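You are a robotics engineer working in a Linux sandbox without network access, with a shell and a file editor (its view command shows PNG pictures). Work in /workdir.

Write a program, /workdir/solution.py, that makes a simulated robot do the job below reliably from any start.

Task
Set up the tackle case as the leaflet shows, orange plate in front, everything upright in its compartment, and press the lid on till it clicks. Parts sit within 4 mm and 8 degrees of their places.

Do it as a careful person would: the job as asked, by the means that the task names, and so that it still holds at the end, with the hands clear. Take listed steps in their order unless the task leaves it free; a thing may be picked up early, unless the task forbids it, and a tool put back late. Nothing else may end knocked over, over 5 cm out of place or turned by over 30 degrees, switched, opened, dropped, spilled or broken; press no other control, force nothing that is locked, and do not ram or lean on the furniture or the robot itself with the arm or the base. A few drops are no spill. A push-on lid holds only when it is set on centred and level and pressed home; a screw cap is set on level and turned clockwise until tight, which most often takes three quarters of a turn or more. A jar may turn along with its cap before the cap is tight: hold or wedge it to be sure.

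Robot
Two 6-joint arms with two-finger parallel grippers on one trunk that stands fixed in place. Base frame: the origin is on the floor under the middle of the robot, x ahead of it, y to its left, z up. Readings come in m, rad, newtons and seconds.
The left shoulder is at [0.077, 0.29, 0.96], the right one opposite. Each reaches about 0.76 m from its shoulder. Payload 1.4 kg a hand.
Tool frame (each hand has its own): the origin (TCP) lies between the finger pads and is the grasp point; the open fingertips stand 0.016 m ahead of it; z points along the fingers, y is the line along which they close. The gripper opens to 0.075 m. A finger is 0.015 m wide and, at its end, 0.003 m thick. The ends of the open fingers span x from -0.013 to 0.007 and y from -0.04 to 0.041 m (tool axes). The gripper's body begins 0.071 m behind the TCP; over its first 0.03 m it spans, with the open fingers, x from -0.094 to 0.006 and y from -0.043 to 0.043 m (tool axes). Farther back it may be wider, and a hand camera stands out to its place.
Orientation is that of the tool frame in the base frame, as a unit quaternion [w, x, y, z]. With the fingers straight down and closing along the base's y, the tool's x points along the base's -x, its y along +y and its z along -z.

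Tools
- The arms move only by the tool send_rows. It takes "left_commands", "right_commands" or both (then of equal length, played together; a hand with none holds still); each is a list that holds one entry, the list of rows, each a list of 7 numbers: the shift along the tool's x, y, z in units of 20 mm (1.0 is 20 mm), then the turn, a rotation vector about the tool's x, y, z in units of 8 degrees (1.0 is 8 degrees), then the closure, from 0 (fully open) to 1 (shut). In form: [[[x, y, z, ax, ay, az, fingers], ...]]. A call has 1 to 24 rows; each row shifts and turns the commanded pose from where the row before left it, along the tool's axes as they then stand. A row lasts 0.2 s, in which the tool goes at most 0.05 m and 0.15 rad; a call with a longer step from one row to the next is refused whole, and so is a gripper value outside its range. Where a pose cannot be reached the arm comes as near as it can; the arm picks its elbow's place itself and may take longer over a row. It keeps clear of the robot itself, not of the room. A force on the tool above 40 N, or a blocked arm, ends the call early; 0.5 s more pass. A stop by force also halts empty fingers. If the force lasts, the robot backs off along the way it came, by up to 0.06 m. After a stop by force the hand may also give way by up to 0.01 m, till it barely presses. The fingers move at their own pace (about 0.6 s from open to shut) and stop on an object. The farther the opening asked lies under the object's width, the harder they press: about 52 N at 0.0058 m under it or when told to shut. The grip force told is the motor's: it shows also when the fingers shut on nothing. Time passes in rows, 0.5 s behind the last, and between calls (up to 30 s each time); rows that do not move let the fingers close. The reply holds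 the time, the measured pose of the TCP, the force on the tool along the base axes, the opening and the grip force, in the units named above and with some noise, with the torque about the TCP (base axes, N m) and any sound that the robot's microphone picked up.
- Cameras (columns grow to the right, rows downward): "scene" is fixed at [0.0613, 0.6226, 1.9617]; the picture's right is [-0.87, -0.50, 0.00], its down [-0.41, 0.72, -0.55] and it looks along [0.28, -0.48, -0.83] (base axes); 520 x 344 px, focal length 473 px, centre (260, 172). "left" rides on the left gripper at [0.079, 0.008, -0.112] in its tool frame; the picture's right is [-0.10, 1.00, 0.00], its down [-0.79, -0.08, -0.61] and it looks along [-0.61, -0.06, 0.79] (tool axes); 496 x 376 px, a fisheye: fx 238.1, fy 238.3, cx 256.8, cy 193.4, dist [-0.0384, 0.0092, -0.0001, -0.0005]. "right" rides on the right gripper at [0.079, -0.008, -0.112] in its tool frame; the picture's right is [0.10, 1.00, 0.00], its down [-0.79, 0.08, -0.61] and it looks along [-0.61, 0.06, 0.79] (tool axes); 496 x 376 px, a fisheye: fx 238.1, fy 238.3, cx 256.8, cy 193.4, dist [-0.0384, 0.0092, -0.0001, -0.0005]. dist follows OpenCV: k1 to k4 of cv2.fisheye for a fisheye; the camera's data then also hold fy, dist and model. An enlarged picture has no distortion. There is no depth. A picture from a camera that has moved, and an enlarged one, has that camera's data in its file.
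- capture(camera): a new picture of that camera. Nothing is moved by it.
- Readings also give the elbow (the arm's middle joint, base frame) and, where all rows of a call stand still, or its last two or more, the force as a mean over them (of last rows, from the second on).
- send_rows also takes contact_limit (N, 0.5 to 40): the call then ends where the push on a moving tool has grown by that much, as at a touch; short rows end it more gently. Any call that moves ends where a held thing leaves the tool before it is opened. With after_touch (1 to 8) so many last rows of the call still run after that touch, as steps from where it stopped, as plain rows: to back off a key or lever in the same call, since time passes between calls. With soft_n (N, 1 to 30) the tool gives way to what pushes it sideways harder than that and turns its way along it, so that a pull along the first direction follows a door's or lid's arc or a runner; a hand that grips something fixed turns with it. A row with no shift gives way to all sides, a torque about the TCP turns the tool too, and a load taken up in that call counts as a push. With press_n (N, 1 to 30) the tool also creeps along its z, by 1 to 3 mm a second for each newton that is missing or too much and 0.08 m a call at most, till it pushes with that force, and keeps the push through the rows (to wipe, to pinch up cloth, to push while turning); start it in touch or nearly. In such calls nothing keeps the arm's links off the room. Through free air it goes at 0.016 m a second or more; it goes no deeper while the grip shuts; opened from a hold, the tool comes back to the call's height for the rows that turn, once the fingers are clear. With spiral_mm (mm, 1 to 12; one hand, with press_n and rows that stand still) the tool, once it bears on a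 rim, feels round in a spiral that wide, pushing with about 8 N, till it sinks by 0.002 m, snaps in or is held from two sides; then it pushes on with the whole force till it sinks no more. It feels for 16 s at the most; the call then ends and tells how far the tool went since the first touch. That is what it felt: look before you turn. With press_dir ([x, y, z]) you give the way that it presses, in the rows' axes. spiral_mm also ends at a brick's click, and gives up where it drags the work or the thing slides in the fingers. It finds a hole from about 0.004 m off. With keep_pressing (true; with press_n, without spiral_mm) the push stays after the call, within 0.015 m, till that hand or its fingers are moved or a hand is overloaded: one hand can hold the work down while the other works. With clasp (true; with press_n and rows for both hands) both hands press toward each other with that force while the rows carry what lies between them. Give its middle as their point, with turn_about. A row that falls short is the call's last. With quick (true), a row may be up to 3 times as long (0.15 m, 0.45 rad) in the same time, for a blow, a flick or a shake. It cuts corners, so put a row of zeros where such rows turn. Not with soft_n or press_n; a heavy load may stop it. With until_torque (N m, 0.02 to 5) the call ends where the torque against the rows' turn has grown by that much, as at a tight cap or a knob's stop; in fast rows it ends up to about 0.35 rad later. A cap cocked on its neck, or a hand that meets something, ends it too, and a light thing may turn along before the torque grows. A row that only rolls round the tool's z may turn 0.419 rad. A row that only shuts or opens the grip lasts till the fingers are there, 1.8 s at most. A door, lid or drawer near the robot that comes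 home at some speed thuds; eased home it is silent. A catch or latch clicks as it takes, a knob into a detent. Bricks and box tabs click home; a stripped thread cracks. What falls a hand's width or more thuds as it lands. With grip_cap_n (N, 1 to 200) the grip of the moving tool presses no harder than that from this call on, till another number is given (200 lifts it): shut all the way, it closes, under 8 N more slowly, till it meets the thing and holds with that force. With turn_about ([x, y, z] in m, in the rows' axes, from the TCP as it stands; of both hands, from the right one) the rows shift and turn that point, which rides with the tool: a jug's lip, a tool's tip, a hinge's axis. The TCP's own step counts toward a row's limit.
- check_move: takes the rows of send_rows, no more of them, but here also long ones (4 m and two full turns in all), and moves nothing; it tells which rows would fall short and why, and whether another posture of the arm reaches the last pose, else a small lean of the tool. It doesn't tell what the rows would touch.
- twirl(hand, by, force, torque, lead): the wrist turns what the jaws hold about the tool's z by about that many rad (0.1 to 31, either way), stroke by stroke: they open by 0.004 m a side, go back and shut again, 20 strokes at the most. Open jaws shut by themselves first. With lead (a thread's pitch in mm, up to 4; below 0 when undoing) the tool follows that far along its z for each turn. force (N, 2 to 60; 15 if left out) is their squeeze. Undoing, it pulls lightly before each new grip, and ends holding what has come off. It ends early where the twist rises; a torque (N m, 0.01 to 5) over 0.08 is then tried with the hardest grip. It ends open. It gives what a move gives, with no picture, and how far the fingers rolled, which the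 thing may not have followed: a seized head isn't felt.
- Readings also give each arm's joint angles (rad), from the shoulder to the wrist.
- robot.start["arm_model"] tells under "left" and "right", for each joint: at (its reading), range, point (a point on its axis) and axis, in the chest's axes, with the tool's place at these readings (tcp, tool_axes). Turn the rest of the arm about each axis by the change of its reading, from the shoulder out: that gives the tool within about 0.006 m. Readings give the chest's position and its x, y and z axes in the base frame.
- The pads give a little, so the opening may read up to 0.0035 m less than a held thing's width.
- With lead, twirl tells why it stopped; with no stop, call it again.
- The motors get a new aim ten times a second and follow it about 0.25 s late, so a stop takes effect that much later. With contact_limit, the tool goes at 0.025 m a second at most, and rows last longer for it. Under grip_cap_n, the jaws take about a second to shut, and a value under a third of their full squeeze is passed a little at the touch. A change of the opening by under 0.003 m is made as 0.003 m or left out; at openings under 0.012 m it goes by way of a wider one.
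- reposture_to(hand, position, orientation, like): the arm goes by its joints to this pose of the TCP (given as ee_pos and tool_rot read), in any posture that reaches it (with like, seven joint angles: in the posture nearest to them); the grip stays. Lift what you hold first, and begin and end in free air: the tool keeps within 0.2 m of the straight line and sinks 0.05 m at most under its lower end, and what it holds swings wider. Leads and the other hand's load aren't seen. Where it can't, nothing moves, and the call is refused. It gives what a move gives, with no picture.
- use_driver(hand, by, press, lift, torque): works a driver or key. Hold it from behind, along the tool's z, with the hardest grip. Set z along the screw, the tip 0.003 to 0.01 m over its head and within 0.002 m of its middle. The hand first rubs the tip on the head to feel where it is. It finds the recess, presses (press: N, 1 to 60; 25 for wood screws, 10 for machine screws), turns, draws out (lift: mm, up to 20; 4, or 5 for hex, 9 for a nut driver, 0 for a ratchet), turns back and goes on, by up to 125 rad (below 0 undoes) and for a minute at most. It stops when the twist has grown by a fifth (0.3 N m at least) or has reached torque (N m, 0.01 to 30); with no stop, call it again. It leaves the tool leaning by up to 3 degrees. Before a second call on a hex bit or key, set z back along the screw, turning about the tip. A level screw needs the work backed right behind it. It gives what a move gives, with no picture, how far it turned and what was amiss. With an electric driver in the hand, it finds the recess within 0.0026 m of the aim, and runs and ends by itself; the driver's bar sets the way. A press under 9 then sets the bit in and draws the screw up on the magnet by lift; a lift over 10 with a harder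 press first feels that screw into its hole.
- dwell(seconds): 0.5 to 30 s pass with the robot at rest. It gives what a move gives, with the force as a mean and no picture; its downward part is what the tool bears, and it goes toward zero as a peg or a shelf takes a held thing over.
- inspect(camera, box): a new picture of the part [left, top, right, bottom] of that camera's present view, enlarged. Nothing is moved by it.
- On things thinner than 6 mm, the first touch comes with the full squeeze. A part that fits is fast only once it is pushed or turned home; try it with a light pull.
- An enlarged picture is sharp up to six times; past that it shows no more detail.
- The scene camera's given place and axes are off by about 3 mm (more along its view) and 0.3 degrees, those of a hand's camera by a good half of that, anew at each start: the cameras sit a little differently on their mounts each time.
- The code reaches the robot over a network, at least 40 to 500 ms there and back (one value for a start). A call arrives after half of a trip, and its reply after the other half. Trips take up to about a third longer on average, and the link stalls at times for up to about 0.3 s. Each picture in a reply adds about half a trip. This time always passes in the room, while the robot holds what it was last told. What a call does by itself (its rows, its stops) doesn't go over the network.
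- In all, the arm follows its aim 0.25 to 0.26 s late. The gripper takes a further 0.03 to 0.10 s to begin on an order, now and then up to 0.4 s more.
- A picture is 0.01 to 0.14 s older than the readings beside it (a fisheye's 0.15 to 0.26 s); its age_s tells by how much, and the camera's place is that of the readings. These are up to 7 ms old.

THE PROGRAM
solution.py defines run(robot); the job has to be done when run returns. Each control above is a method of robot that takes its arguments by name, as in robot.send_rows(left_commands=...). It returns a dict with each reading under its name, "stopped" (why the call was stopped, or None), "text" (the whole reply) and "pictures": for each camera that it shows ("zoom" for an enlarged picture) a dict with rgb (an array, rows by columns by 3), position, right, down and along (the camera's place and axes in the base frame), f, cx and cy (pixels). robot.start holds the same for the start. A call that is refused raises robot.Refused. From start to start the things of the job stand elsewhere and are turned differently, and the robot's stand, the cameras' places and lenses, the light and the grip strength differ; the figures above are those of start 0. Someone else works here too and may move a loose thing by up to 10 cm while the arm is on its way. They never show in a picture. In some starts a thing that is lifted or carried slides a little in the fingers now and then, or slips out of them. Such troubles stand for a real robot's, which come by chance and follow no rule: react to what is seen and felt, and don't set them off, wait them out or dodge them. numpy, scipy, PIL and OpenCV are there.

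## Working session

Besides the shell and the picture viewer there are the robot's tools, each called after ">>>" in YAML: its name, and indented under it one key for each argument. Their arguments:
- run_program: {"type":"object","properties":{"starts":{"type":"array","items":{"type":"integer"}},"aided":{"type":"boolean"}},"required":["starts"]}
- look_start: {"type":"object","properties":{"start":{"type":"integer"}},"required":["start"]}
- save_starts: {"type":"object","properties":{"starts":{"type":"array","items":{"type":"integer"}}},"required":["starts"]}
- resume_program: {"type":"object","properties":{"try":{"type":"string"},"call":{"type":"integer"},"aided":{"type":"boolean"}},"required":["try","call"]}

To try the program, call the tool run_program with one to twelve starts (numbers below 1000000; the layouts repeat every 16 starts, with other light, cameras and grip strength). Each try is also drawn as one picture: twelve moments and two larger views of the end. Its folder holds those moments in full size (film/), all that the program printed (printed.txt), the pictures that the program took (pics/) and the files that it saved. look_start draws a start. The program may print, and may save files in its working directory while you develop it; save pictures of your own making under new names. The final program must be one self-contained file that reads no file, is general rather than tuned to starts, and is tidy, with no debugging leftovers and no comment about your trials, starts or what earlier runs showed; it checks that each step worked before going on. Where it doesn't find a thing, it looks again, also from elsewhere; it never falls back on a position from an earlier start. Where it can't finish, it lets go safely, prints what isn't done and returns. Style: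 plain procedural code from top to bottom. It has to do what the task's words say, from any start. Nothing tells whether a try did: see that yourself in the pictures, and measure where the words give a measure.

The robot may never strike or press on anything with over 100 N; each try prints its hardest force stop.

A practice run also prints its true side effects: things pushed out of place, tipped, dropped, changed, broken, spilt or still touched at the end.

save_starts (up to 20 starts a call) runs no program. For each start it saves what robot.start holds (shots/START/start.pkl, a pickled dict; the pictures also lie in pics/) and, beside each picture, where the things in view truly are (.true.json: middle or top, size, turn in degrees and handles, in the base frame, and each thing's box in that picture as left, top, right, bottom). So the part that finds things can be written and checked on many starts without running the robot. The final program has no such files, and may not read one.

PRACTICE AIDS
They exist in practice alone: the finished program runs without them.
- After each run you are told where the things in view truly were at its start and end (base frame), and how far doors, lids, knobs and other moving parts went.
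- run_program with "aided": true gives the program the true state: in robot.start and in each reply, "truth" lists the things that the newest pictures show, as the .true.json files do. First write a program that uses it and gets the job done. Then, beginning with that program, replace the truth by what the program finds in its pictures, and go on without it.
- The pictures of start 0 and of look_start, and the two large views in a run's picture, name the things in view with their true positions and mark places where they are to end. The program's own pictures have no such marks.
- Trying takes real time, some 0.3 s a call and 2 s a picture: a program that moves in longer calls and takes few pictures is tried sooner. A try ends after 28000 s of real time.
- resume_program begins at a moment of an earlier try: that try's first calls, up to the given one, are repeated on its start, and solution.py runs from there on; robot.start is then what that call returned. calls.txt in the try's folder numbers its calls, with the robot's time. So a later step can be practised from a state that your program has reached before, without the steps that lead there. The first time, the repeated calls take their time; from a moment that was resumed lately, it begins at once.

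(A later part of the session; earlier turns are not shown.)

```bash
cd /workdir; cat src/e_work.py
```

```text
# ---------------------------------------------------------------- getting about

PARKING = (0.30, 0.42, 0.24, 10, 12)
CASE_LOOKOUTS = [(0.46, 0.08, 0.25, -25, 17), (0.40, 0.16, 0.26, -40, 20), (0.50, 0.22, 0.26, -10, 22)]
TABLE_LOOKOUTS = [(0.46, 0.08, 0.25, -25, 17), (0.34, 0.10, 0.22, -28, 12), (0.50, 0.34, 0.25, 0, 20), PARKING]
MORE_LOOKOUTS = [(0.58, 0.12, 0.18, -15, 38), (0.60, 0.38, 0.18, 5, 38), (0.46, 0.55, 0.20, 25, 20),
                 (0.42, 0.28, 0.16, 25, 8), (0.40, 0.00, 0.16, -40, 10), (0.28, 0.24, 0.16, -10, 0)]


def lookout(arm, x, y, z, yaw, lean):
    """A pose of the left tool, mirrored for the right one; angles in degrees."""
    return pose([x, y * arm.side, z], attitude(yaw * arm.side * DEG, lean * DEG))


def other(w, arm):
    return w.arms[arm is w.arms[0]]


def above(arm, T):
    """The pose over T at which this hand and what it holds pass over everything."""
    if not arm.held:
        return hovering(T)
    return hovering(T, apply(arm.held.pose, footprint(LID_HALF if arm.held.sort is LID else arm.held.sort.half)))


def rise(w, arm):
    for _ in range(3):
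        T = tool_pose(w, arm)
        if above(arm, T)[2, 3] - T[2, 3] < 0.01 or glide(w, arm, above(arm, T), pace=0.015, free=False):
            break
    get_in_step(w, arm)


def travel(w, arm, *targets):
    """Goes up, then over to the targets."""
    for pace in (0.03, 0.02, 0.01):
        rise(w, arm)
        if glide(w, arm, *targets, pace=pace):
            return
    raise Unfinished(f"the {arm.hand} arm is blocked")


def descend(w, arm, T, *heights):
    """Comes down over a tool pose by way of those heights, mending its aim at each."""
    for height in heights:
        far = norm(gap(tool_pose(w, arm), raised(T, height))[:3]) > 0.025
        if not (glide(w, arm, raised(T, height), pace=0.012) if far else inch(w, arm, raised(T, height))):
            break


def step_back(w, arm):
    """Sends an arm to its post, out of the other one's way."""
    post = lookout(arm, *PARKING) if arm.post is None else arm.post
    if norm(gap(tool_pose(w, arm), post)[:3]) > 0.025:
        travel(w, arm, post)


def visit(w, arm, T):
    step_back(w, other(w, arm))
    travel(w, arm, T)


# ---------------------------------------------------------------- looking

PLATE = grid([-CASE_HALF[0] - 0.002], np.linspace(-0.028, 0.028, 8), np.linspace(0.014, 0.026, 4))


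def find_case(w, arm):
    """Looks for the case from where the hand is, then from lookouts. Returns a picture of it."""
    for place in [None] + CASE_LOOKOUTS:
        if place:
            visit(w, arm, lookout(arm, *place))
        view = snap(w, arm)
        if (w.spread[CASE_STATE, CASE_STATE][0, 0] < 0.05 ** 2 and track_case(w, view)) or spot_case(w, view):
            return view
    raise Unfinished("the case was not found")


def calibrate(w, arm):
    """Learns the errors of an arm and its camera by looking at the case from several sides."""
    visit(w, arm, lookout(arm, *CASE_LOOKOUTS[0]))
    set_opening(w, arm, FULL_OPENING)
    balance(w, arm)
    views = [find_case(w, arm)]
    for back, aside, height, yaw, lean in ((0.06, 0.05, 0.17, -50, 22), (0.08, 0, 0.16, 15, 25), (0, 0.04, 0.2, -20, 40)):
        x, y = w.state[CASE_STATE][:2]
        x, y = min(x - back, 0.48 if lean < 30 else 0.56), max(y * arm.side + aside, 0)
        travel(w, arm, lookout(arm, x, y, height, yaw, lean))
        views.append(find_case(w, arm))
    seat_camera(w, arm, views)


def plate_in_front(w, arm):
    """Whether the side of the case that faces the robot bears the orange plate."""
    x, y, yaw = w.state[CASE_STATE]
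    shares = []
    for aside in (0.03, -0.03):
        visit(w, arm, pose([min(x - 0.14, 0.45), y + aside, 0.16], attitude(-0.3 * arm.side, 15 * DEG)))
        view = find_case(w, arm)
        shares.append(share_of(view, "orange", apply(case_pose(w) @ flat(0, 0, wrap(yaw, np.pi) - yaw), PLATE)))
    return np.mean(shares) > 0.35


def look(w, arm):
    """Keeps the case and the loose things up to date from where the hand is."""
    view = snap(w, arm)
    track_case(w, view)
    notice(w, view)


def missing(w):
    """The sorts of which fewer loose ones are known than places wait for."""
    waiting = [each.sort for each in w.places if not each.filled]
    return [sort for sort in waiting if sum(each is sort for each in waiting) > len(loose(w, sort))]


def survey(w, lookouts, enough=lambda: False):
    """Looks over the table with both hands in turn, until it has seen enough."""
    for arm in sorted(w.arms, key=lambda arm: arm.side * tool_pose(w, arm)[1, 3]):
        for place in lookouts:
            if not enough():
                visit(w, arm, lookout(arm, *place))
                look(w, arm)


def find(w, sort):
    """The loose things of a sort; searches for them if none is known."""
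    for lookouts in (TABLE_LOOKOUTS, MORE_LOOKOUTS):
        survey(w, lookouts, lambda: loose(w, sort))
    if not loose(w, sort):
        raise Unfinished(f"no {sort.name} was found")
    return loose(w, sort)


def measure(w, arm, parts, T, spread):
    """The pose of a thing near T, from an enlarged picture; None if it is not there."""
    points = apply(T, np.vstack([shape for _, shape in parts]))
    view = snap(w, arm, points.mean(0), norm(points - points.mean(0), axis=1).max() + 0.012)
    T, agrees, in_view = fit_outline(w, view, parts, T, spread)
    note("measure", round(agrees, 2), round(in_view, 2), round(filled(w, view, parts, T), 2))
    return T if agrees > 0.45 and in_view > 0.25 and filled(w, view, parts, T) > 0.55 else None


def forget(w, thing):
    w.things = [each for each in w.things if each is not thing]


def still_there(w, arm, thing):
    """Measures a thing from close by; forgets it if it is gone."""
    T = measure(w, arm, thing.sort.parts, thing.pose, standing(thing.sort, 0.004))
    if T is None:
        forget(w, thing)
        return False
    thing.pose, thing.doubt = flat(*T[:2, 3], heading(T), T[2, 3]), 0.2
    return True


# ---------------------------------------------------------------- taking and laying

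def gripped(arm, sort):
    """Whether the fingers stand as far apart as that sort of thing is wide."""
    return max(2 * sort.half[1] - 0.006, 0.0007) < arm.width < 2 * sort.half[1] + 0.004


def check_grip(w, arm):
    """Measures how the held thing sits in the fingers. Tells whether it is still there and upright."""
    held = arm.held
    if not gripped(arm, held.sort):
        return False
    if held.sort is not DIVIDERS:
        spread = [0.003, 0.003, 0.0015, 0, 0, 0.08 * (held.sort.symmetry > 0)]
        T = measure(w, arm, held.sort.parts, tool_pose(w, arm) @ held.pose, spread)
        if T is None:
            return False
        note("grip", offset(inv(tool_pose(w, arm) @ held.pose) @ T) * 1000)
        held.pose = inv(tool_pose(w, arm)) @ T
    return True


def let_go(w, arm, width):
    arm.held = None
    set_opening(w, arm, width)
    rise(w, arm)


def take(w, plan):
    """Picks a thing up, unless a closer look shows it elsewhere than planned. Tells whether it is held."""
    arm, thing, planned = plan.arm, plan.thing, plan.thing.pose
    visit(w, arm, hovering(planned @ plan.approach))
    set_opening(w, arm, plan.width)
    look(w, arm)
    top = thing.sort.height - thing.sort.grip_height + 0.012
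    for heights in ((top + 0.012, top + 0.006), (top, 0.4 * top, 0)):
        if not still_there(w, arm, thing) or np.any(np.abs(gap(thing.pose, planned)) > np.repeat([0.007, 0.12], 3)):
            return False
        descend(w, arm, thing.pose @ plan.approach, *heights)
    sunk = inv(thing.pose @ plan.approach) @ tool_pose(w, arm)
    note("sunk", offset(sunk) * 1000)
    if norm(sunk[:3, 3]) > 0.005:
        return False
    squeeze(w, arm, 20 if thing.sort not in (DIVIDERS, LID) else 50)
    note("width", arm.width)
    if not gripped(arm, thing.sort):
        let_go(w, arm, plan.width)
        return False
    forget(w, thing)
    shift = (inv(thing.pose @ plan.approach) @ tool_pose(w, arm))[:3, 3] * [1, 0, 1]
    arm.held = SimpleNamespace(sort=thing.sort, pose=inv(plan.hold @ pose(shift)))
    rise(w, arm)
    return True


def lay(w, plan, goal):
    """Sets the held thing down at the pose that goal() gives. Tells whether it was still held there."""
    arm, sort = plan.arm, plan.thing.sort

    def tool(height):
        return raised(goal() @ plan.turn @ inv(arm.held.pose), height)

    travel(w, arm, above(arm, tool(0)))
    if in_case(w, goal()):
        find_case(w, arm)
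        travel(w, arm, above(arm, tool(0)))
    held = check_grip(w, arm)
    if gripped(arm, sort):
        descend(w, arm, tool(0), 0.04, 0.02, 0.013)
        held = check_grip(w, arm) and held
        descend(w, arm, tool(0), 0.008, 0.004)
        inch(w, arm, tool(-0.001), free=False)
        note("laid", offset(inv(goal() @ plan.turn) @ tool_pose(w, arm) @ arm.held.pose) * 1000)
    widths = [opening_for(sort, spare) for spare in (0.006, 0.004, 0.003)]
    roomy = [width for width in widths if crowding(tool_pose(w, arm), width, obstacles(w)) < np.inf]
    let_go(w, arm, max(roomy + [opening_for(sort, RELEASE_GAP)]))
    return held


def set_aside(w, thing, zone, onward=None):
    """Tries once to move a thing to a free spot outside a zone, from which it can go on to the onward pose."""
    plans = []
    for plan in transfers(w, thing, free_spots(w, thing, zone)[:120]):
        plan.cost = plan.laying
        if onward is not None:
            stood, thing.pose = thing.pose, plan.goal
            plan.cost += min([then.cost - 4 for then in transfers(w, thing, [onward])] + [99])
            thing.pose = stood
        plans.append(plan)
        if plan.cost < 0.3 * len(plans):
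            break
    if not plans:
        return look_closer(w, thing)
    plan = min(plans, key=lambda plan: plan.cost)
    note("aside", thing.sort.name, plan.arm.hand, thing.pose[:2, 3], plan.goal[:2, 3], len(plans), plan.cost)
    if take(w, plan):
        lay(w, plan, lambda: plan.goal)
        look(w, plan.arm)


def look_closer(w, thing):
    """Looks again at a thing for which no grip was found."""
    arm = w.arms[int(thing.pose[1, 3] < 0)]
    out = thing.pose[:2, 3] - arm.base[:2]
    reach = np.clip(norm(out) - 0.03, 0.25, 0.6)
    T = pose([*(arm.base[:2] + out / norm(out) * reach), 0.11],
             attitude(np.arctan2(out[1], out[0]), np.interp(reach, [0.4, 0.6], [10, 38]) * DEG))
    visit(w, arm, T)
    forget(w, thing)
    look(w, arm)


# ---------------------------------------------------------------- the case

def slide_case(w, stroke):
    """Grips a wall of the case and slides it along the stroke's route."""
    arm, start = stroke.arm, stroke.route[0]
    visit(w, arm, hovering(start @ stroke.hold))
    set_opening(w, arm, WALL_OPENING)
    find_case(w, arm)
    if norm(gap(case_pose(w), start)[:2]) > 0.012:
        return
    travel(w, arm, hovering(case_pose(w) @ stroke.hold))
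    descend(w, arm, case_pose(w) @ stroke.hold, 0.022, 0)
    if 0.001 < squeeze(w, arm, 50) < 0.006:
        hold = inv(case_pose(w)) @ tool_pose(w, arm)
        glide(w, arm, *(stroke.route[1:] @ hold), pace=0.015, free=False)
        moved = tool_pose(w, arm) @ inv(hold)
        w.state[CASE_STATE] = *moved[:2, 3], heading(moved)
    loosen_case(w, 0.005, 0.05)
    let_go(w, arm, WALL_OPENING)
    find_case(w, arm)


def stand_case(w, places, slack):
    """Slides the case, clearing its way first, until those places are within reach. Tells whether they are."""
    goal = best_stand(w, places, slack)
    if goal is None:
        return False
    note("stand", w.state[CASE_STATE], goal[:2, 3], heading(goal))
    for _ in range(40):
        if np.all(np.abs(gap(case_pose(w), goal)) < np.repeat([0.007, 3 * DEG], 3)):
            return True
        route = case_route(case_pose(w), goal)
        parts = [thing for thing in w.things if thing.sort not in (DIVIDERS, LID) and not in_case(w, thing.pose)]
        blocking = in_the_way(parts, swept(route))
        if blocking:
            set_aside(w, blocking[w.random.integers(len(blocking))], swept(route))
            continue
        stroke = best_stroke(w, route)
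        if stroke.cost == np.inf:
            break
        note("stroke", stroke.arm.hand, stroke.hold[:2, 3], len(stroke.route), len(route))
        slide_case(w, stroke)
        note("case", w.state[CASE_STATE])
    raise Unfinished("the case could not be brought within reach")


def set_up_case(w):
    """Finds the case and everything else, and stands the case within reach with its plate in front."""
    for arm in w.arms:
        calibrate(w, arm)
    if not plate_in_front(w, w.arms[int(w.state[CASE_STATE][1] < 0)]):
        w.state[CASE_STATE][2] += np.pi
    survey(w, TABLE_LOOKOUTS)
    survey(w, MORE_LOOKOUTS, lambda: not missing(w))
    note("missing", [sort.name for sort in missing(w)], len(w.things), len(w.rack))
    outline = apply(case_pose(w), footprint(CASE_HALF))[:, 0]
    w.edge = min([thing.pose[0, 3] - thing.sort.half[0] for thing in w.things] + [outline.min()]) - 0.025
    w.back = outline.max() + 0.02
    if not (stand_case(w, w.places, 10 * DEG) or stand_case(w, w.places[:6], 40 * DEG)):
        raise Unfinished("there is no room for the case within reach")


# ---------------------------------------------------------------- dividers

def watch_divider(w, arm):
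    """Measures the held divider with the other hand's camera, which sees it from the side."""
    watcher = other(w, arm)
    track_case(w, snap(w, watcher))
    T = measure(w, watcher, DIVIDERS.parts, tool_pose(w, arm) @ arm.held.pose, [0.005, 0, 0.004, 0, 0.12, 0])
    if T is not None:
        note("watched", offset(inv(tool_pose(w, arm) @ arm.held.pose) @ T) * 1000)
        arm.held.pose = inv(tool_pose(w, arm)) @ T
    return T is not None


def slot_in(w, plan, target):
    """Leads the held divider into its slot: near corner first, then against that wall until the far one drops."""
    arm = plan.arm

    def tool(back, height, tilt):
        slot = case_pose(w) @ pose([target.pose[0, 3] + back, target.pose[1, 3], height], about(1, -tilt * DEG))
        return slot @ plan.turn @ inv(arm.held.pose)

    def depth():
        return RIM - (tool_pose(w, arm) @ arm.held.pose)[2, 3]

    for back in (0.002, 0.0035, 0.0005, 0.002):
        travel(w, arm, above(arm, tool(back, RIM, 3)))
        find_case(w, arm)
        travel(w, arm, above(arm, tool(back, RIM, 3)))
        descend(w, arm, tool(back, RIM, 3), 0.014, 0.01)
        track_case(w, snap(w, arm))
        if not gripped(arm, DIVIDERS):
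            break
        watch_divider(w, arm)
        descend(w, arm, tool(back, RIM, 3), 0.007, 0.004)
        for step in ((back, RIM - 0.005, 3), (-0.003, RIM - 0.007, 2), (-0.002, RIM - 0.016, 0)):
            inch(w, arm, tool(*step), 0.0007, pace=0.004, free=False)
            note("slot", offset(inv(case_pose(w) @ target.pose) @ tool_pose(w, arm) @ arm.held.pose @ inv(plan.turn)) * 1000)
            if depth() > 0.008:
                break
        loosen_case(w, 0.001, 0.005)
        if depth() > 0.008:
            glide(w, arm, tool(0, CASE_FLOOR - 0.01, 0), pace=0.008, free=False)
            glide(w, arm, tool(0, CASE_FLOOR, 0), pace=0.008, free=False)
            note("depth", depth())
            break
    let_go(w, arm, opening_for(DIVIDERS, 0.007))


# ---------------------------------------------------------------- packing

def in_place(w, arm, target):
    """Looks whether a place holds its part, from where the hand is."""
    find_case(w, arm)
    T = case_pose(w) @ target.pose
    if target.sort is DIVIDERS:
        T = measure(w, arm, DIVIDERS.parts, T, [0, 0.002, 0.002, 0, 0, 0.02])
    else:
        T = measure(w, arm, target.sort.parts, T, standing(target.sort, 0.003))
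    if T is None:
        return False
    miss = offset(inv(case_pose(w) @ target.pose) @ T)
    note("in place", target.sort.name, miss * 1000)
    return norm(miss[:2]) < 0.0028 and abs(miss[2]) < 0.003 and abs(miss[5]) < 5 * DEG


def pack(w, target):
    """Brings a part to its place, by way of a nearer spot if one grip will not do."""
    for _ in range(14):
        goal = case_pose(w) @ target.pose
        things = find(w, target.sort)
        things = [thing for thing in things if in_case(w, thing.pose)] or things
        plans = [plan for thing in things for plan in transfers(w, thing, [goal]) if plan.cost < 16]
        if not plans:
            set_aside(w, things[0], [], goal)
            continue
        plan = min(plans, key=lambda plan: plan.cost)
        note("pack", target.sort.name, plan.arm.hand, plan.thing.pose[:2, 3], round(plan.cost, 1))
        if take(w, plan):
            if target.sort is DIVIDERS:
                slot_in(w, plan, target)
            else:
                lay(w, plan, lambda: case_pose(w) @ target.pose)
            target.filled = in_place(w, plan.arm, target)
            if target.filled:
                return
            look(w, plan.arm)
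    raise Unfinished(f"the {target.sort.name} could not be put in its place")


def run(robot):
    w = begin(robot)
    try:
        set_up_case(w)
        watcher = other(w, serving(w, DIVIDERS)[0])
        watcher.post = case_pose(w) @ pose([0, 0.21 * watcher.side, 0.19], attitude(-watcher.side * np.pi / 2, 40 * DEG))
        for target in w.places[:6]:
            pack(w, target)
        watcher.post = None
        if not stand_case(w, w.places[6:], 10 * DEG):
            raise Unfinished("there is no room for the case within reach")
        for target in w.places[6:16]:
            pack(w, target)
    except Unfinished as reason:
        print("Not done:", reason)
    for arm in w.arms:
        step_back(w, arm)
```

```bash
cd /workdir; cat dev/hooks.py; cat dev/mk.sh; cat dev/lib.py; cat dev/last.py; cat dev/p1.py; cat dev/x8.py
```

```text
# ================= dev hooks
import pickle, time, traceback
np.set_printoptions(precision=3,suppress=True,linewidth=220)
class Tap:
    def __init__(s,robot): s.r=robot; s.start=robot.start; s.Refused=robot.Refused; s.log=[]; s.w=None; s.truth=robot.start.get('truth'); s.npic=0
    def __getattr__(s,name):
        def f(**k):
            t0=time.time(); r=getattr(s.r,name)(**k); r2=dict(r); r2['wall']=(t0,time.time())
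            if r.get('pictures'):
                s.npic+=1; r2['pictures']={c:{**p,'rgb':cv2.imencode('.png',p['rgb'])[1]} for c,p in r['pictures'].items()}
            if 'truth' in r: s.truth=r['truth']
            if r.get('stopped'): note('STOP',r['stopped'])
            for l in r.get('text','').split('\n'):
                if any(x in l for x in('sound','click','thud','hear')): note('TEXT',l)
            w=s.w
            if w is not None and r.get('pictures'): r2['world']=pickle.dumps(dict(things=[(t.sort.name,t.pose) for t in w.things],filled=[p.filled for p in w.places],held=[a.held and (a.held.sort.name,a.held.pose) for a in w.arms]))
            s.log.append((name,k,r2,None if w is None else dict(state=w.state.copy(),**({'spread':w.spread.copy()} if r.get('pictures') else {}),arms=[{k:getattr(a,k) for k in('q','aim','way','width','cast','closure')} for a in w.arms]))); return r
        return f
    def save(s): pickle.dump((s.start,s.log),open('log.pkl','wb'))
def at(p,yaw=0,lean=0,tip=0): return pose(p,attitude(yaw*DEG,lean*DEG,tip*DEG))
_begin=begin
def begin(robot):
    w=_begin(robot); robot.w=w; return w
_run=globals().get('run')
def run(robot):
    t=TAP[0]=Tap(robot)
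    try: (globals().get('exp') or _run)(t)
    except Exception: print(traceback.format_exc()[-1500:])
    finally: t.save(); open('notes.txt','w').write('\n'.join(NOTES))
def tru(robot,name): return [t for t in robot.truth if name in t['name']]
def rel(w,arm,T):
    "thing pose in case frame, mm/deg"
    o=offset(inv(case_pose(w))@T); return np.r_[o[:3]*1000,o[3:]/DEG].round(1)
def quick_cal(w,arms):
    w.state[CASE_STATE]=[.55,-.05,0]
    for a in w.arms: get_in_step(w,a); glide(w,a,at([.30,.42*a.side,.24],10*a.side,12))
    for a in arms:
        s=a.side; glide(w,a,at([.46,.08*s,.25],-25*s,17)); balance(w,a); vs=[snap(w,a)]; ok=[spot_case(w,vs[0])]
        for yaw,lean,h,dx,dy in((-50*s,22,.17,-.06,.05),(15*s,25,.16,-.08,0),(-20*s,40,.2,0,.04)):
            P=w.state[CASE_STATE]; glide(w,a,at([min(P[0]+dx,.48 if lean<30 else .56),np.clip(P[1]*s+dy,0,1)*s,h],yaw,lean)); vs.append(snap(w,a)); ok.append(track_case(w,vs[-1]))
        seat_camera(w,a,vs); print('cal',ok,w.state[CASE_STATE])
        if a is not arms[-1]: glide(w,a,at([.30,.42*s,.24],10*s,12))
def last(robot): return robot.log[-1][2]
NOTES=[]; TAP=[None]
def note(*a):
    NOTES.append(f"{len(TAP[0].log) if TAP[0] else 0} "+' '.join(np.array2string(x,precision=3 if np.abs(x).max()<1.0 else 1,suppress_small=True) if isinstance(x,np.ndarray) else f'{x:.4g}' if isinstance(x,float) else str(x) for x in a))

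import io
class _P(pickle.Pickler):
    def persistent_id(s,o):
        if isinstance(o,Tap): return 'robot'
        if isinstance(o,SimpleNamespace) and KINDS.get(getattr(o,'name',None)) is o: return o.name
def checkpoint(w):
    n=len(TAP[0].log)+TAP[0].__dict__.get('base',0); _P(open(f'ck{n}.pkl','wb')).dump(w); note('CK',n)
def restore(robot,path):
    u=type('U',(pickle.Unpickler,),{'persistent_load':lambda s,k: robot if k=='robot' else KINDS[k]})
    w=robot.w=u(open(path,'rb')).load(); robot.base=int(path.split('ck')[-1][:-4]); robot.start0=True; return w
#!/bin/sh
cd /workdir; cat src/[a-z]_*.py dev/hooks.py "$@" > solution.py; python3 -c "import ast;ast.parse(open('solution.py').read())"
import sys,glob,pickle,json,time
sys.path.insert(0,'/workdir/dev')
for _f in sorted(glob.glob('/workdir/src/[a-z]_*.py')): exec(compile(open(_f).read(),_f,'exec'))
from mont import mont
def note(*a): pass
np.set_printoptions(precision=3,suppress=True,linewidth=220)
def rundir(n,s='*'): return glob.glob(f'/workdir/runs/{int(n):03d}_start{s}')[0]
def _ld(d):
    st,log=pickle.load(open(d+'/log.pkl','rb'))
    if len(st.get('pictures') or {})<3 or 'arm_model' not in st:
        first=min(glob.glob('/workdir/runs/*_start'+d.split('start')[1]+'/log.pkl')); st=pickle.load(open(first,'rb'))[0]
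    return st,log
def load(n,s='*'): return _ld(rundir(n,s))
def world_at(st,entry):
    w=begin(SimpleNamespace(start=st)); s=entry[3]; w.state=s['state'].copy() if len(s['state'])==57 else w.state
    for a,d in zip(w.arms,s['arms']): a.__dict__.update(d); a.link=a.q-BACKLASH*a.way
    if 'spread' in s: w.spread=s['spread'].astype(float)
    if 'world' in entry[2]:
        d=pickle.loads(entry[2]['world']); w.things=[SimpleNamespace(sort=KINDS[n],pose=T,doubt=1,merit=1) for n,T in d['things']]
        for p,f in zip(w.places,d['filled']): p.filled=f
        for a,h in zip(w.arms,d['held']): a.held=h and SimpleNamespace(sort=KINDS[h[0]],pose=h[1])
    return w
def view_at(st,entry):
    w=world_at(st,entry); p=dict(list(entry[2]['pictures'].values())[0]); p['rgb']=cv2.imdecode(p['rgb'],1)
    arm=w.arms[entry[1]['camera']=='right']
    w.robot=SimpleNamespace(capture=lambda **k:{'pictures':{arm.hand:p}},inspect=lambda **k:{'pictures':{'zoom':p}})
    return w,snap(w,arm,None if entry[0]=='capture' else np.array([.5,0,0]))
def pics(log): return [i for i,e in enumerate(log) if e[0] in('capture','inspect')]
def bgr(v): return v.rgb[...,::-1].copy()
def dots(im,uv,c=(0,0,255),r=0):
    for u,v in np.asarray(uv).reshape(-1,2):
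        if abs(u)<5000 and abs(v)<5000: cv2.circle(im,(int(u),int(v)),r,c,-1)
    return im
def logs(n): return [(int(d.split('start')[1]),*_ld(d)) for d in sorted(glob.glob(f'/workdir/runs/{int(n):03d}_*'))]
def truth(s): return json.load(open(glob.glob(f'/workdir/shots/{s%16}/pics/*scene*.true.json')[0]))['things']

def replay(w,entry):
    """view of a logged picture inside an existing world w"""
    p=dict(list(entry[2]['pictures'].values())[0]); p['rgb']=cv2.imdecode(p['rgb'],1); h=int(entry[1]['camera']=='right'); arm=w.arms[h]; d=entry[3]['arms'][h]
    note_posture(w,arm,d['q'],forward(arm,d['q'])); arm.way=d['way']; arm.link=arm.q-BACKLASH*arm.way; arm.width=d['width']
    w.robot=SimpleNamespace(capture=lambda **k:{'pictures':{arm.hand:p}},inspect=lambda **k:{'pictures':{'zoom':p}})
    return snap(w,arm,None if entry[0]=='capture' else np.array([.5,0,0]))
def scatter(x,y,c,xr,yr,gx,gy,W=260,H=220):
    im=np.full((H,W,3),255,np.uint8); f=lambda a,b:(int((a-xr[0])/(xr[1]-xr[0])*W),int(H-(b-yr[0])/(yr[1]-yr[0])*H))
    for g in np.arange(np.ceil(xr[0]/gx)*gx,xr[1],gx): cv2.line(im,f(g,yr[0]),f(g,yr[1]),(120,)*3 if abs(g)<1e-9 else (220,)*3)
    for g in np.arange(np.ceil(yr[0]/gy)*gy,yr[1],gy): cv2.line(im,f(xr[0],g),f(xr[1],g),(120,)*3 if abs(g)<1e-9 else (220,)*3)
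    C=cv2.applyColorMap((255*(c-np.min(c))/(np.ptp(c)+1e-9)).astype(np.uint8)[:,None],cv2.COLORMAP_JET)[:,0]
    for a,b,k in zip(x,y,C): cv2.circle(im,f(a,b),1,tuple(int(v) for v in k),-1)
    cv2.rectangle(im,(0,0),(W-1,H-1),(0,0,0)); return im
from lib import *
# last.py run count cols scale [raw]
ims=[];L=[]
for s,st,log in logs(sys.argv[1]):
    for i in pics(log)[-int(sys.argv[2]):]:
        w,v=view_at(st,log[i]); im=bgr(v); im=cv2.copyMakeBorder(im,0,496-im.shape[0],0,496-im.shape[1],0)
        if len(sys.argv)<6:
            for sort,T in [(x.held.sort,tool_pose(w,x)@x.held.pose) for x in w.arms if x.held]:
                for _,shape in sort.parts: dots(im,outline(v,apply(T,shape))[1],(0,255,0))
            dots(im,project(v,apply(case_pose(w),rim_points()[0][::3])),(0,0,255))
        ims.append(im); L.append(f'{s}:{i}')
mont(ims,int(sys.argv[3]),float(sys.argv[4]),labels=L)
from lib import *
NM={'gold jigging lure':'gold lure','teal jigging lure':'teal lure','green bait pot':'green pot','black bait pot':'black pot','blue line spool':'spool','pink depth weight':'pink weight'}
LIDS={0:(.64,-.50,-16),1:(.57,-.3,90),2:(.59,-.37,0),3:(.56,-.45,100),4:(.64,-.32,80),5:(.57,-.55,90),6:(.60,-.58,18),7:(.77,-.28,82),8:(.62,-.32,0),9:(.68,-.41,0),10:(.75,-.40,-18),11:(.54,-.46,90),12:(.54,-.45,80),13:(.6,-.75,90),14:(.57,-.42,100),15:(.58,-.42,70)}
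def world(s):
    st=pickle.load(open(f'shots/{s}/start.pkl','rb')); w=begin(SimpleNamespace(start=st)); T=truth(s)
    w.state[CASE_STATE]=[*T[0]['centre'][:2],(T[0]['yaw']+90)*DEG]
    for t in T[1:]:
        k=KINDS[NM.get(t['name'],t['name'])]; w.things.append(SimpleNamespace(sort=k,pose=flat(*t['centre'][:2],(t['yaw']+90*(k is DIVIDERS))*DEG,k.level)))
        if k is DIVIDERS: w.rack.append(w.things[-1].pose)
    x,y,a=LIDS[s]; w.things.append(SimpleNamespace(sort=LID,pose=flat(x,y,a*DEG)))
    w.edge=min(t.pose[0,3]-t.sort.half[0] for t in w.things)-.025; w.back=apply(case_pose(w),footprint(CASE_HALF))[:,0].max()+.02
    return w
if __name__=='__main__':
  for s in range(16):
    w=world(s); t0=time.time(); out=[]
    for places,slack in((w.places,10),(w.places[:6],40),(w.places[6:],10)):
        S=best_stand(w,places,slack*DEG)
        if S is None: out.append(None); continue
        parts=[t for t in w.things if t.sort not in(DIVIDERS,LID)]; R=case_route(case_pose(w),S); way=in_the_way(parts,swept(R))
        out.append((np.round([*S[:2,3],heading(S)/DEG],2).tolist(),len(way),round(float(stand_costs(w,S[None],places)[0]),1)))
        keep=w.things; w.things=[t for t in w.things if not any(t is u for u in way)]
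        for k in range(5):
            b=best_stroke(w,case_route(case_pose(w),S))
            if b.cost==np.inf: out.append('stuck'); break
            out.append((b.arm.hand[0],(b.hold[:2,3]*100).round().tolist(),len(b.route),round(float(b.cost),1))); w.state[CASE_STATE]=*b.route[-1][:2,3],heading(b.route[-1])
            if np.allclose(b.route[-1],S): break
        w.things=keep
        if len(places)==17: break
    print(s,out,round(time.time()-t0,1))
def exp(robot):
    w=restore(robot,CK); plan=w.plan; a=w.arms[1]; b=w.arms[0]; target=w.places[16]
    b.post=case_pose(w)@pose([0,.25,.13],attitude(-np.pi/2,40*DEG)); step_back(w,b)
    tool=lambda h: raised(case_pose(w)@target.pose@plan.turn@inv(a.held.pose),h)
    def st(n): note(n,rel(w,a,tool_pose(w,a)@a.held.pose@inv(plan.turn)@flat(0,0,-np.pi/2)),last(robot).get('right_ft_force'))
    def pic():
        for y in (-.09,.09): snap(w,b,apply(case_pose(w),np.array([[y,.14,.04]]))[0],.035)
    note('track',track_case(w,snap(w,a)),track_case(w,snap(w,b)))
    descend(w,a,tool(0),.03,.022); note('track',track_case(w,snap(w,a)))
    descend(w,a,tool(0),.017,.013); st('hover'); pic()
    for h in (.006,0,-.01): inch(w,a,tool(h),.0007,free=False); st(h)
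    pic(); checkpoint(w)
    for f in (8,16,28):
        send(w,a,[a.aim],rest=10,press_n=f,press_dir=(-tool_pose(w,a)[2,:3]).tolist()); st(f); note(last(robot)['text'].split('\n')[-3:],[k for k in last(robot) if 'left' not in k and 'right' not in k])
    pic()
CK='/workdir/runs/026_start2/ck173.pkl'
```

```bash
cd /workdir; cat dev/mont.py; cat dev/show.py; ls shots | head -40; ls shots/4/pics; python3 dev/mont.py 2 1.3 shots/0/pics/*scene.png shots/4/pics/*scene.png shots/7/pics/*scene.png shots/10/pics/*scene.png
```

```text
import sys,cv2,numpy as np
def mont(ims,cols,scale=1,out='v/a.png',labels=None):
    ims=[cv2.imread(i) if isinstance(i,str) else i for i in ims]
    ims=[cv2.resize(i,None,fx=scale,fy=scale,interpolation=cv2.INTER_CUBIC if scale>1 else cv2.INTER_AREA) if scale!=1 else i.copy() for i in ims]
    H=max(i.shape[0] for i in ims);W=max(i.shape[1] for i in ims)
    rows=(len(ims)+cols-1)//cols; M=np.zeros((rows*H,cols*W,3),np.uint8)
    for k,i in enumerate(ims):
        if labels: cv2.putText(i,str(labels[k]),(3,14),0,.5,(0,0,0),3);cv2.putText(i,str(labels[k]),(3,14),0,.5,(0,255,255),1)
        M[k//cols*H:k//cols*H+i.shape[0],k%cols*W:k%cols*W+i.shape[1]]=i
    cv2.imwrite(out,M)
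if __name__=='__main__':
    fs=sys.argv[3:]; mont(fs,int(sys.argv[1]),float(sys.argv[2]),labels=[f.split('/')[-1][:-4] for f in fs])
from lib import *
# show.py run start scale cols idx...   (idx = note number; shows last picture before it) with world overlay
n,s,scale,cols=sys.argv[1],sys.argv[2],float(sys.argv[3]),int(sys.argv[4]); st,log=load(n,s); P=pics(log); ims=[]; L=[]
for a in sys.argv[5:]:
    i=max(p for p in P if p<int(a.rstrip('r'))); w,v=view_at(st,log[i]); im=bgr(v)
    if not a.endswith('r'):
        items=[(t.sort,t.pose) for t in w.things]+[(x.held.sort,tool_pose(w,x)@x.held.pose) for x in w.arms if x.held]
        for sort,T in items:
            for _,shape in sort.parts:
                if apply(inv(v.pose),apply(T,shape))[:,2].min()>.02: dots(im,outline(v,apply(T,shape))[1],(0,255,0))
        dots(im,project(v,apply(case_pose(w),rim_points()[0])),(0,0,255))
    ims.append(im); L.append(i+1)
mont(ims,cols,scale,labels=L)
0
1
10
11
12
13
14
15
16
2
20
23
3
39
4
5
6
7
8
9
000_left.json
000_left.png
000_left.true.json
000_right.json
000_right.png
000_right.true.json
000_scene.json
000_scene.png
000_scene.true.json
```

View /workdir/v/a.png

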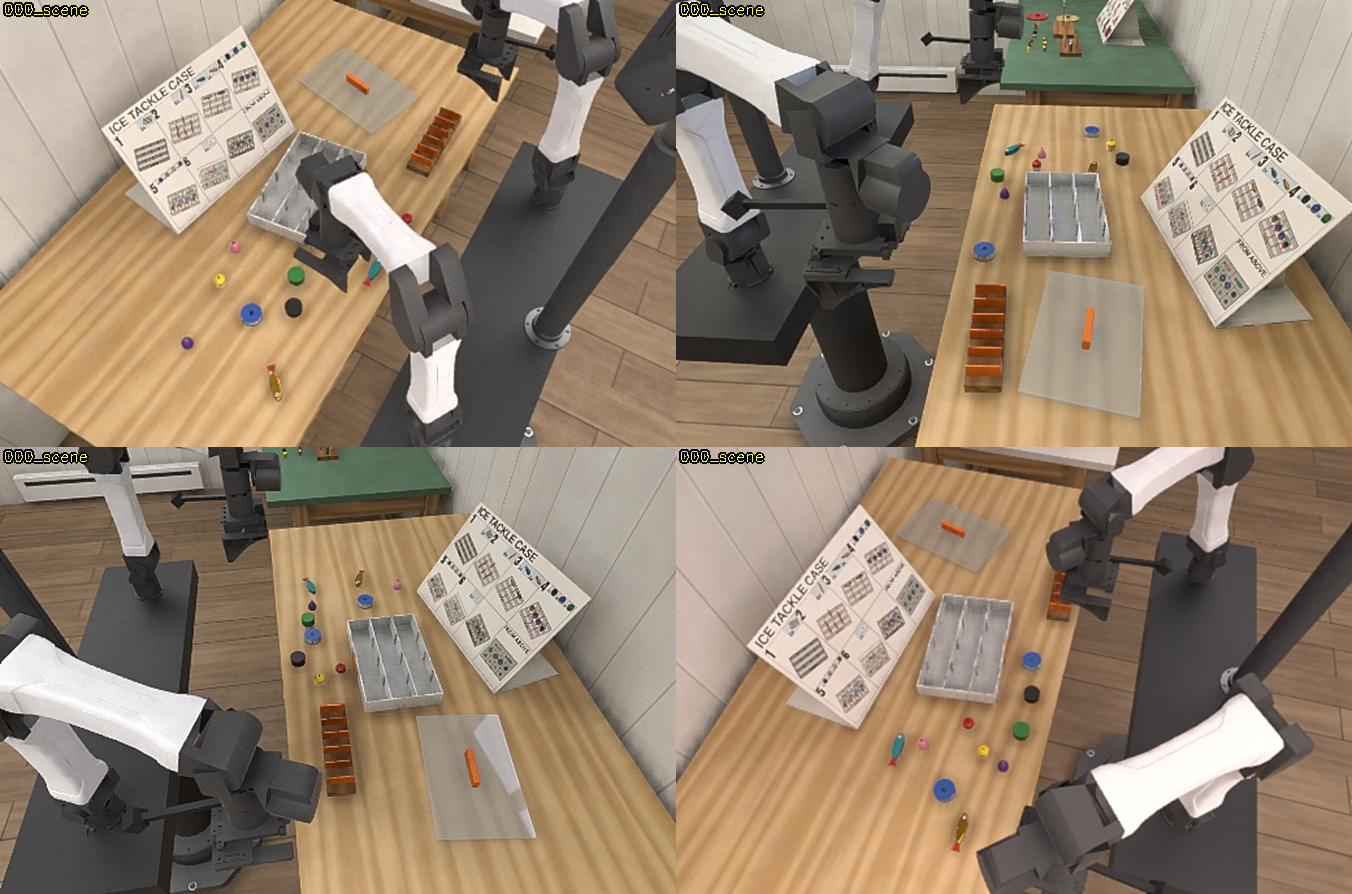

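```bash
cd /workdir; cat runs/027_*/notes.txt | cut -c1-260 | head -40; echo; cat dev/x7.py; tail -12 runs/026_start0/notes.txt | cut -c1-200
```

```text
4 track True False
7 track True
9 hover [ 1.4  1.  46.4  0.2 -0.6 -0. ] [0.8, 0.6, -1.0]
12 0.006 [ 0.5  0.4 41.1  0.1 -0.3 -0. ] [-4.2, -2.8, -0.1]
13 0 [-0.3  2.2 33.3  0.4  0.2  0. ] [-0.3, 0.3, 0.6]
14 -0.01 [ 0.3  2.3 33.8  0.8 -0.6  0. ] [6.5, 4.0, 5.1]
16 CK 189
17 8 [ 0.4  2.3 32.7  0.9 -0.7 -0. ] [4.4, 3.0, 8.1]
17 ["right joints allow a turn about the tool's z of: [3.142, -1.047]", 'chest position: [0.0, 0.0001, 0.9599]', 'chest axes: [[1.0, 0.0, 0.0001], [0.0, 1.0, 0.0], [-0.0001, 0.0, 1.0]]'] ['stopped', 'text', 'time', 'chest position', 'chest axes', 'truth', 'pic
17 TEXT heard: snap
18 16 [ 0.8  2.4 30.   1.  -0.9 -0.1] [2.8, 1.6, 13.7]
18 ['chest position: [-0.0001, 0.0001, 0.9599]', 'chest axes: [[1.0, 0.0, 0.0002], [0.0, 1.0, 0.0], [-0.0002, 0.0, 1.0]]', 'heard: snap'] ['stopped', 'text', 'time', 'chest position', 'chest axes', 'heard', 'truth', 'pictures', 'wall']
19 28 [ 1.2  2.7 27.9  1.  -0.9 -0.1] [-3.4, -3.5, 23.7]
19 ["right joints allow a turn about the tool's z of: [3.142, -1.047]", 'chest position: [-0.0003, 0.0, 0.9599]', 'chest axes: [[1.0, 0.0, 0.0004], [0.0, 1.0, 0.0001], [-0.0004, -0.0001, 1.0]]'] ['stopped', 'text', 'time', 'chest position', 'chest axes', 'trut

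def exp(robot):
    w=begin(robot); set_up_case(w); checkpoint(w)
    target=w.places[16]; lid=loose(w,LID)[0]
    plan=next(transfers(w,lid,[case_pose(w)@target.pose])); a=plan.arm; b=other(w,a)
    note('plan',plan.cost,offset(plan.approach)*1000,offset(plan.hold)*1000)
    for _ in range(3):
        if take(w,plan): break
        plan=next(transfers(w,loose(w,LID)[0],[case_pose(w)@target.pose]))
    snap(w,a); snap(w,a,(tool_pose(w,a)@a.held.pose)[:3,3]+[0,0,.022],.05)
    tool=lambda h: raised(case_pose(w)@target.pose@plan.turn@inv(a.held.pose),h)
    travel(w,a,tool(.04)); w.plan=plan; note('track',track_case(w,snap(w,a))); snap(w,b); checkpoint(w)
106 case [ 0.483 -0.157  0.025]
106 stroke right [-0.03   0.033] 11 11
117 case [ 0.481 -0.159  0.011]
117 CK 117
117 plan 0.6295 [    4.      0.     32.9 -3034.5     0.    813.1] [    4.     -0.     32.9 -3034.5     0.    813.1]
122 measure 0.95 0.76 1
126 measure 0.95 0.75 1
129 measure 0.98 0.7 1
132 sunk [ 0.4 -0.3 -0.3  3.1  5.2  3.2]
133 width 0.0134
140 track False
141 CK 141
```

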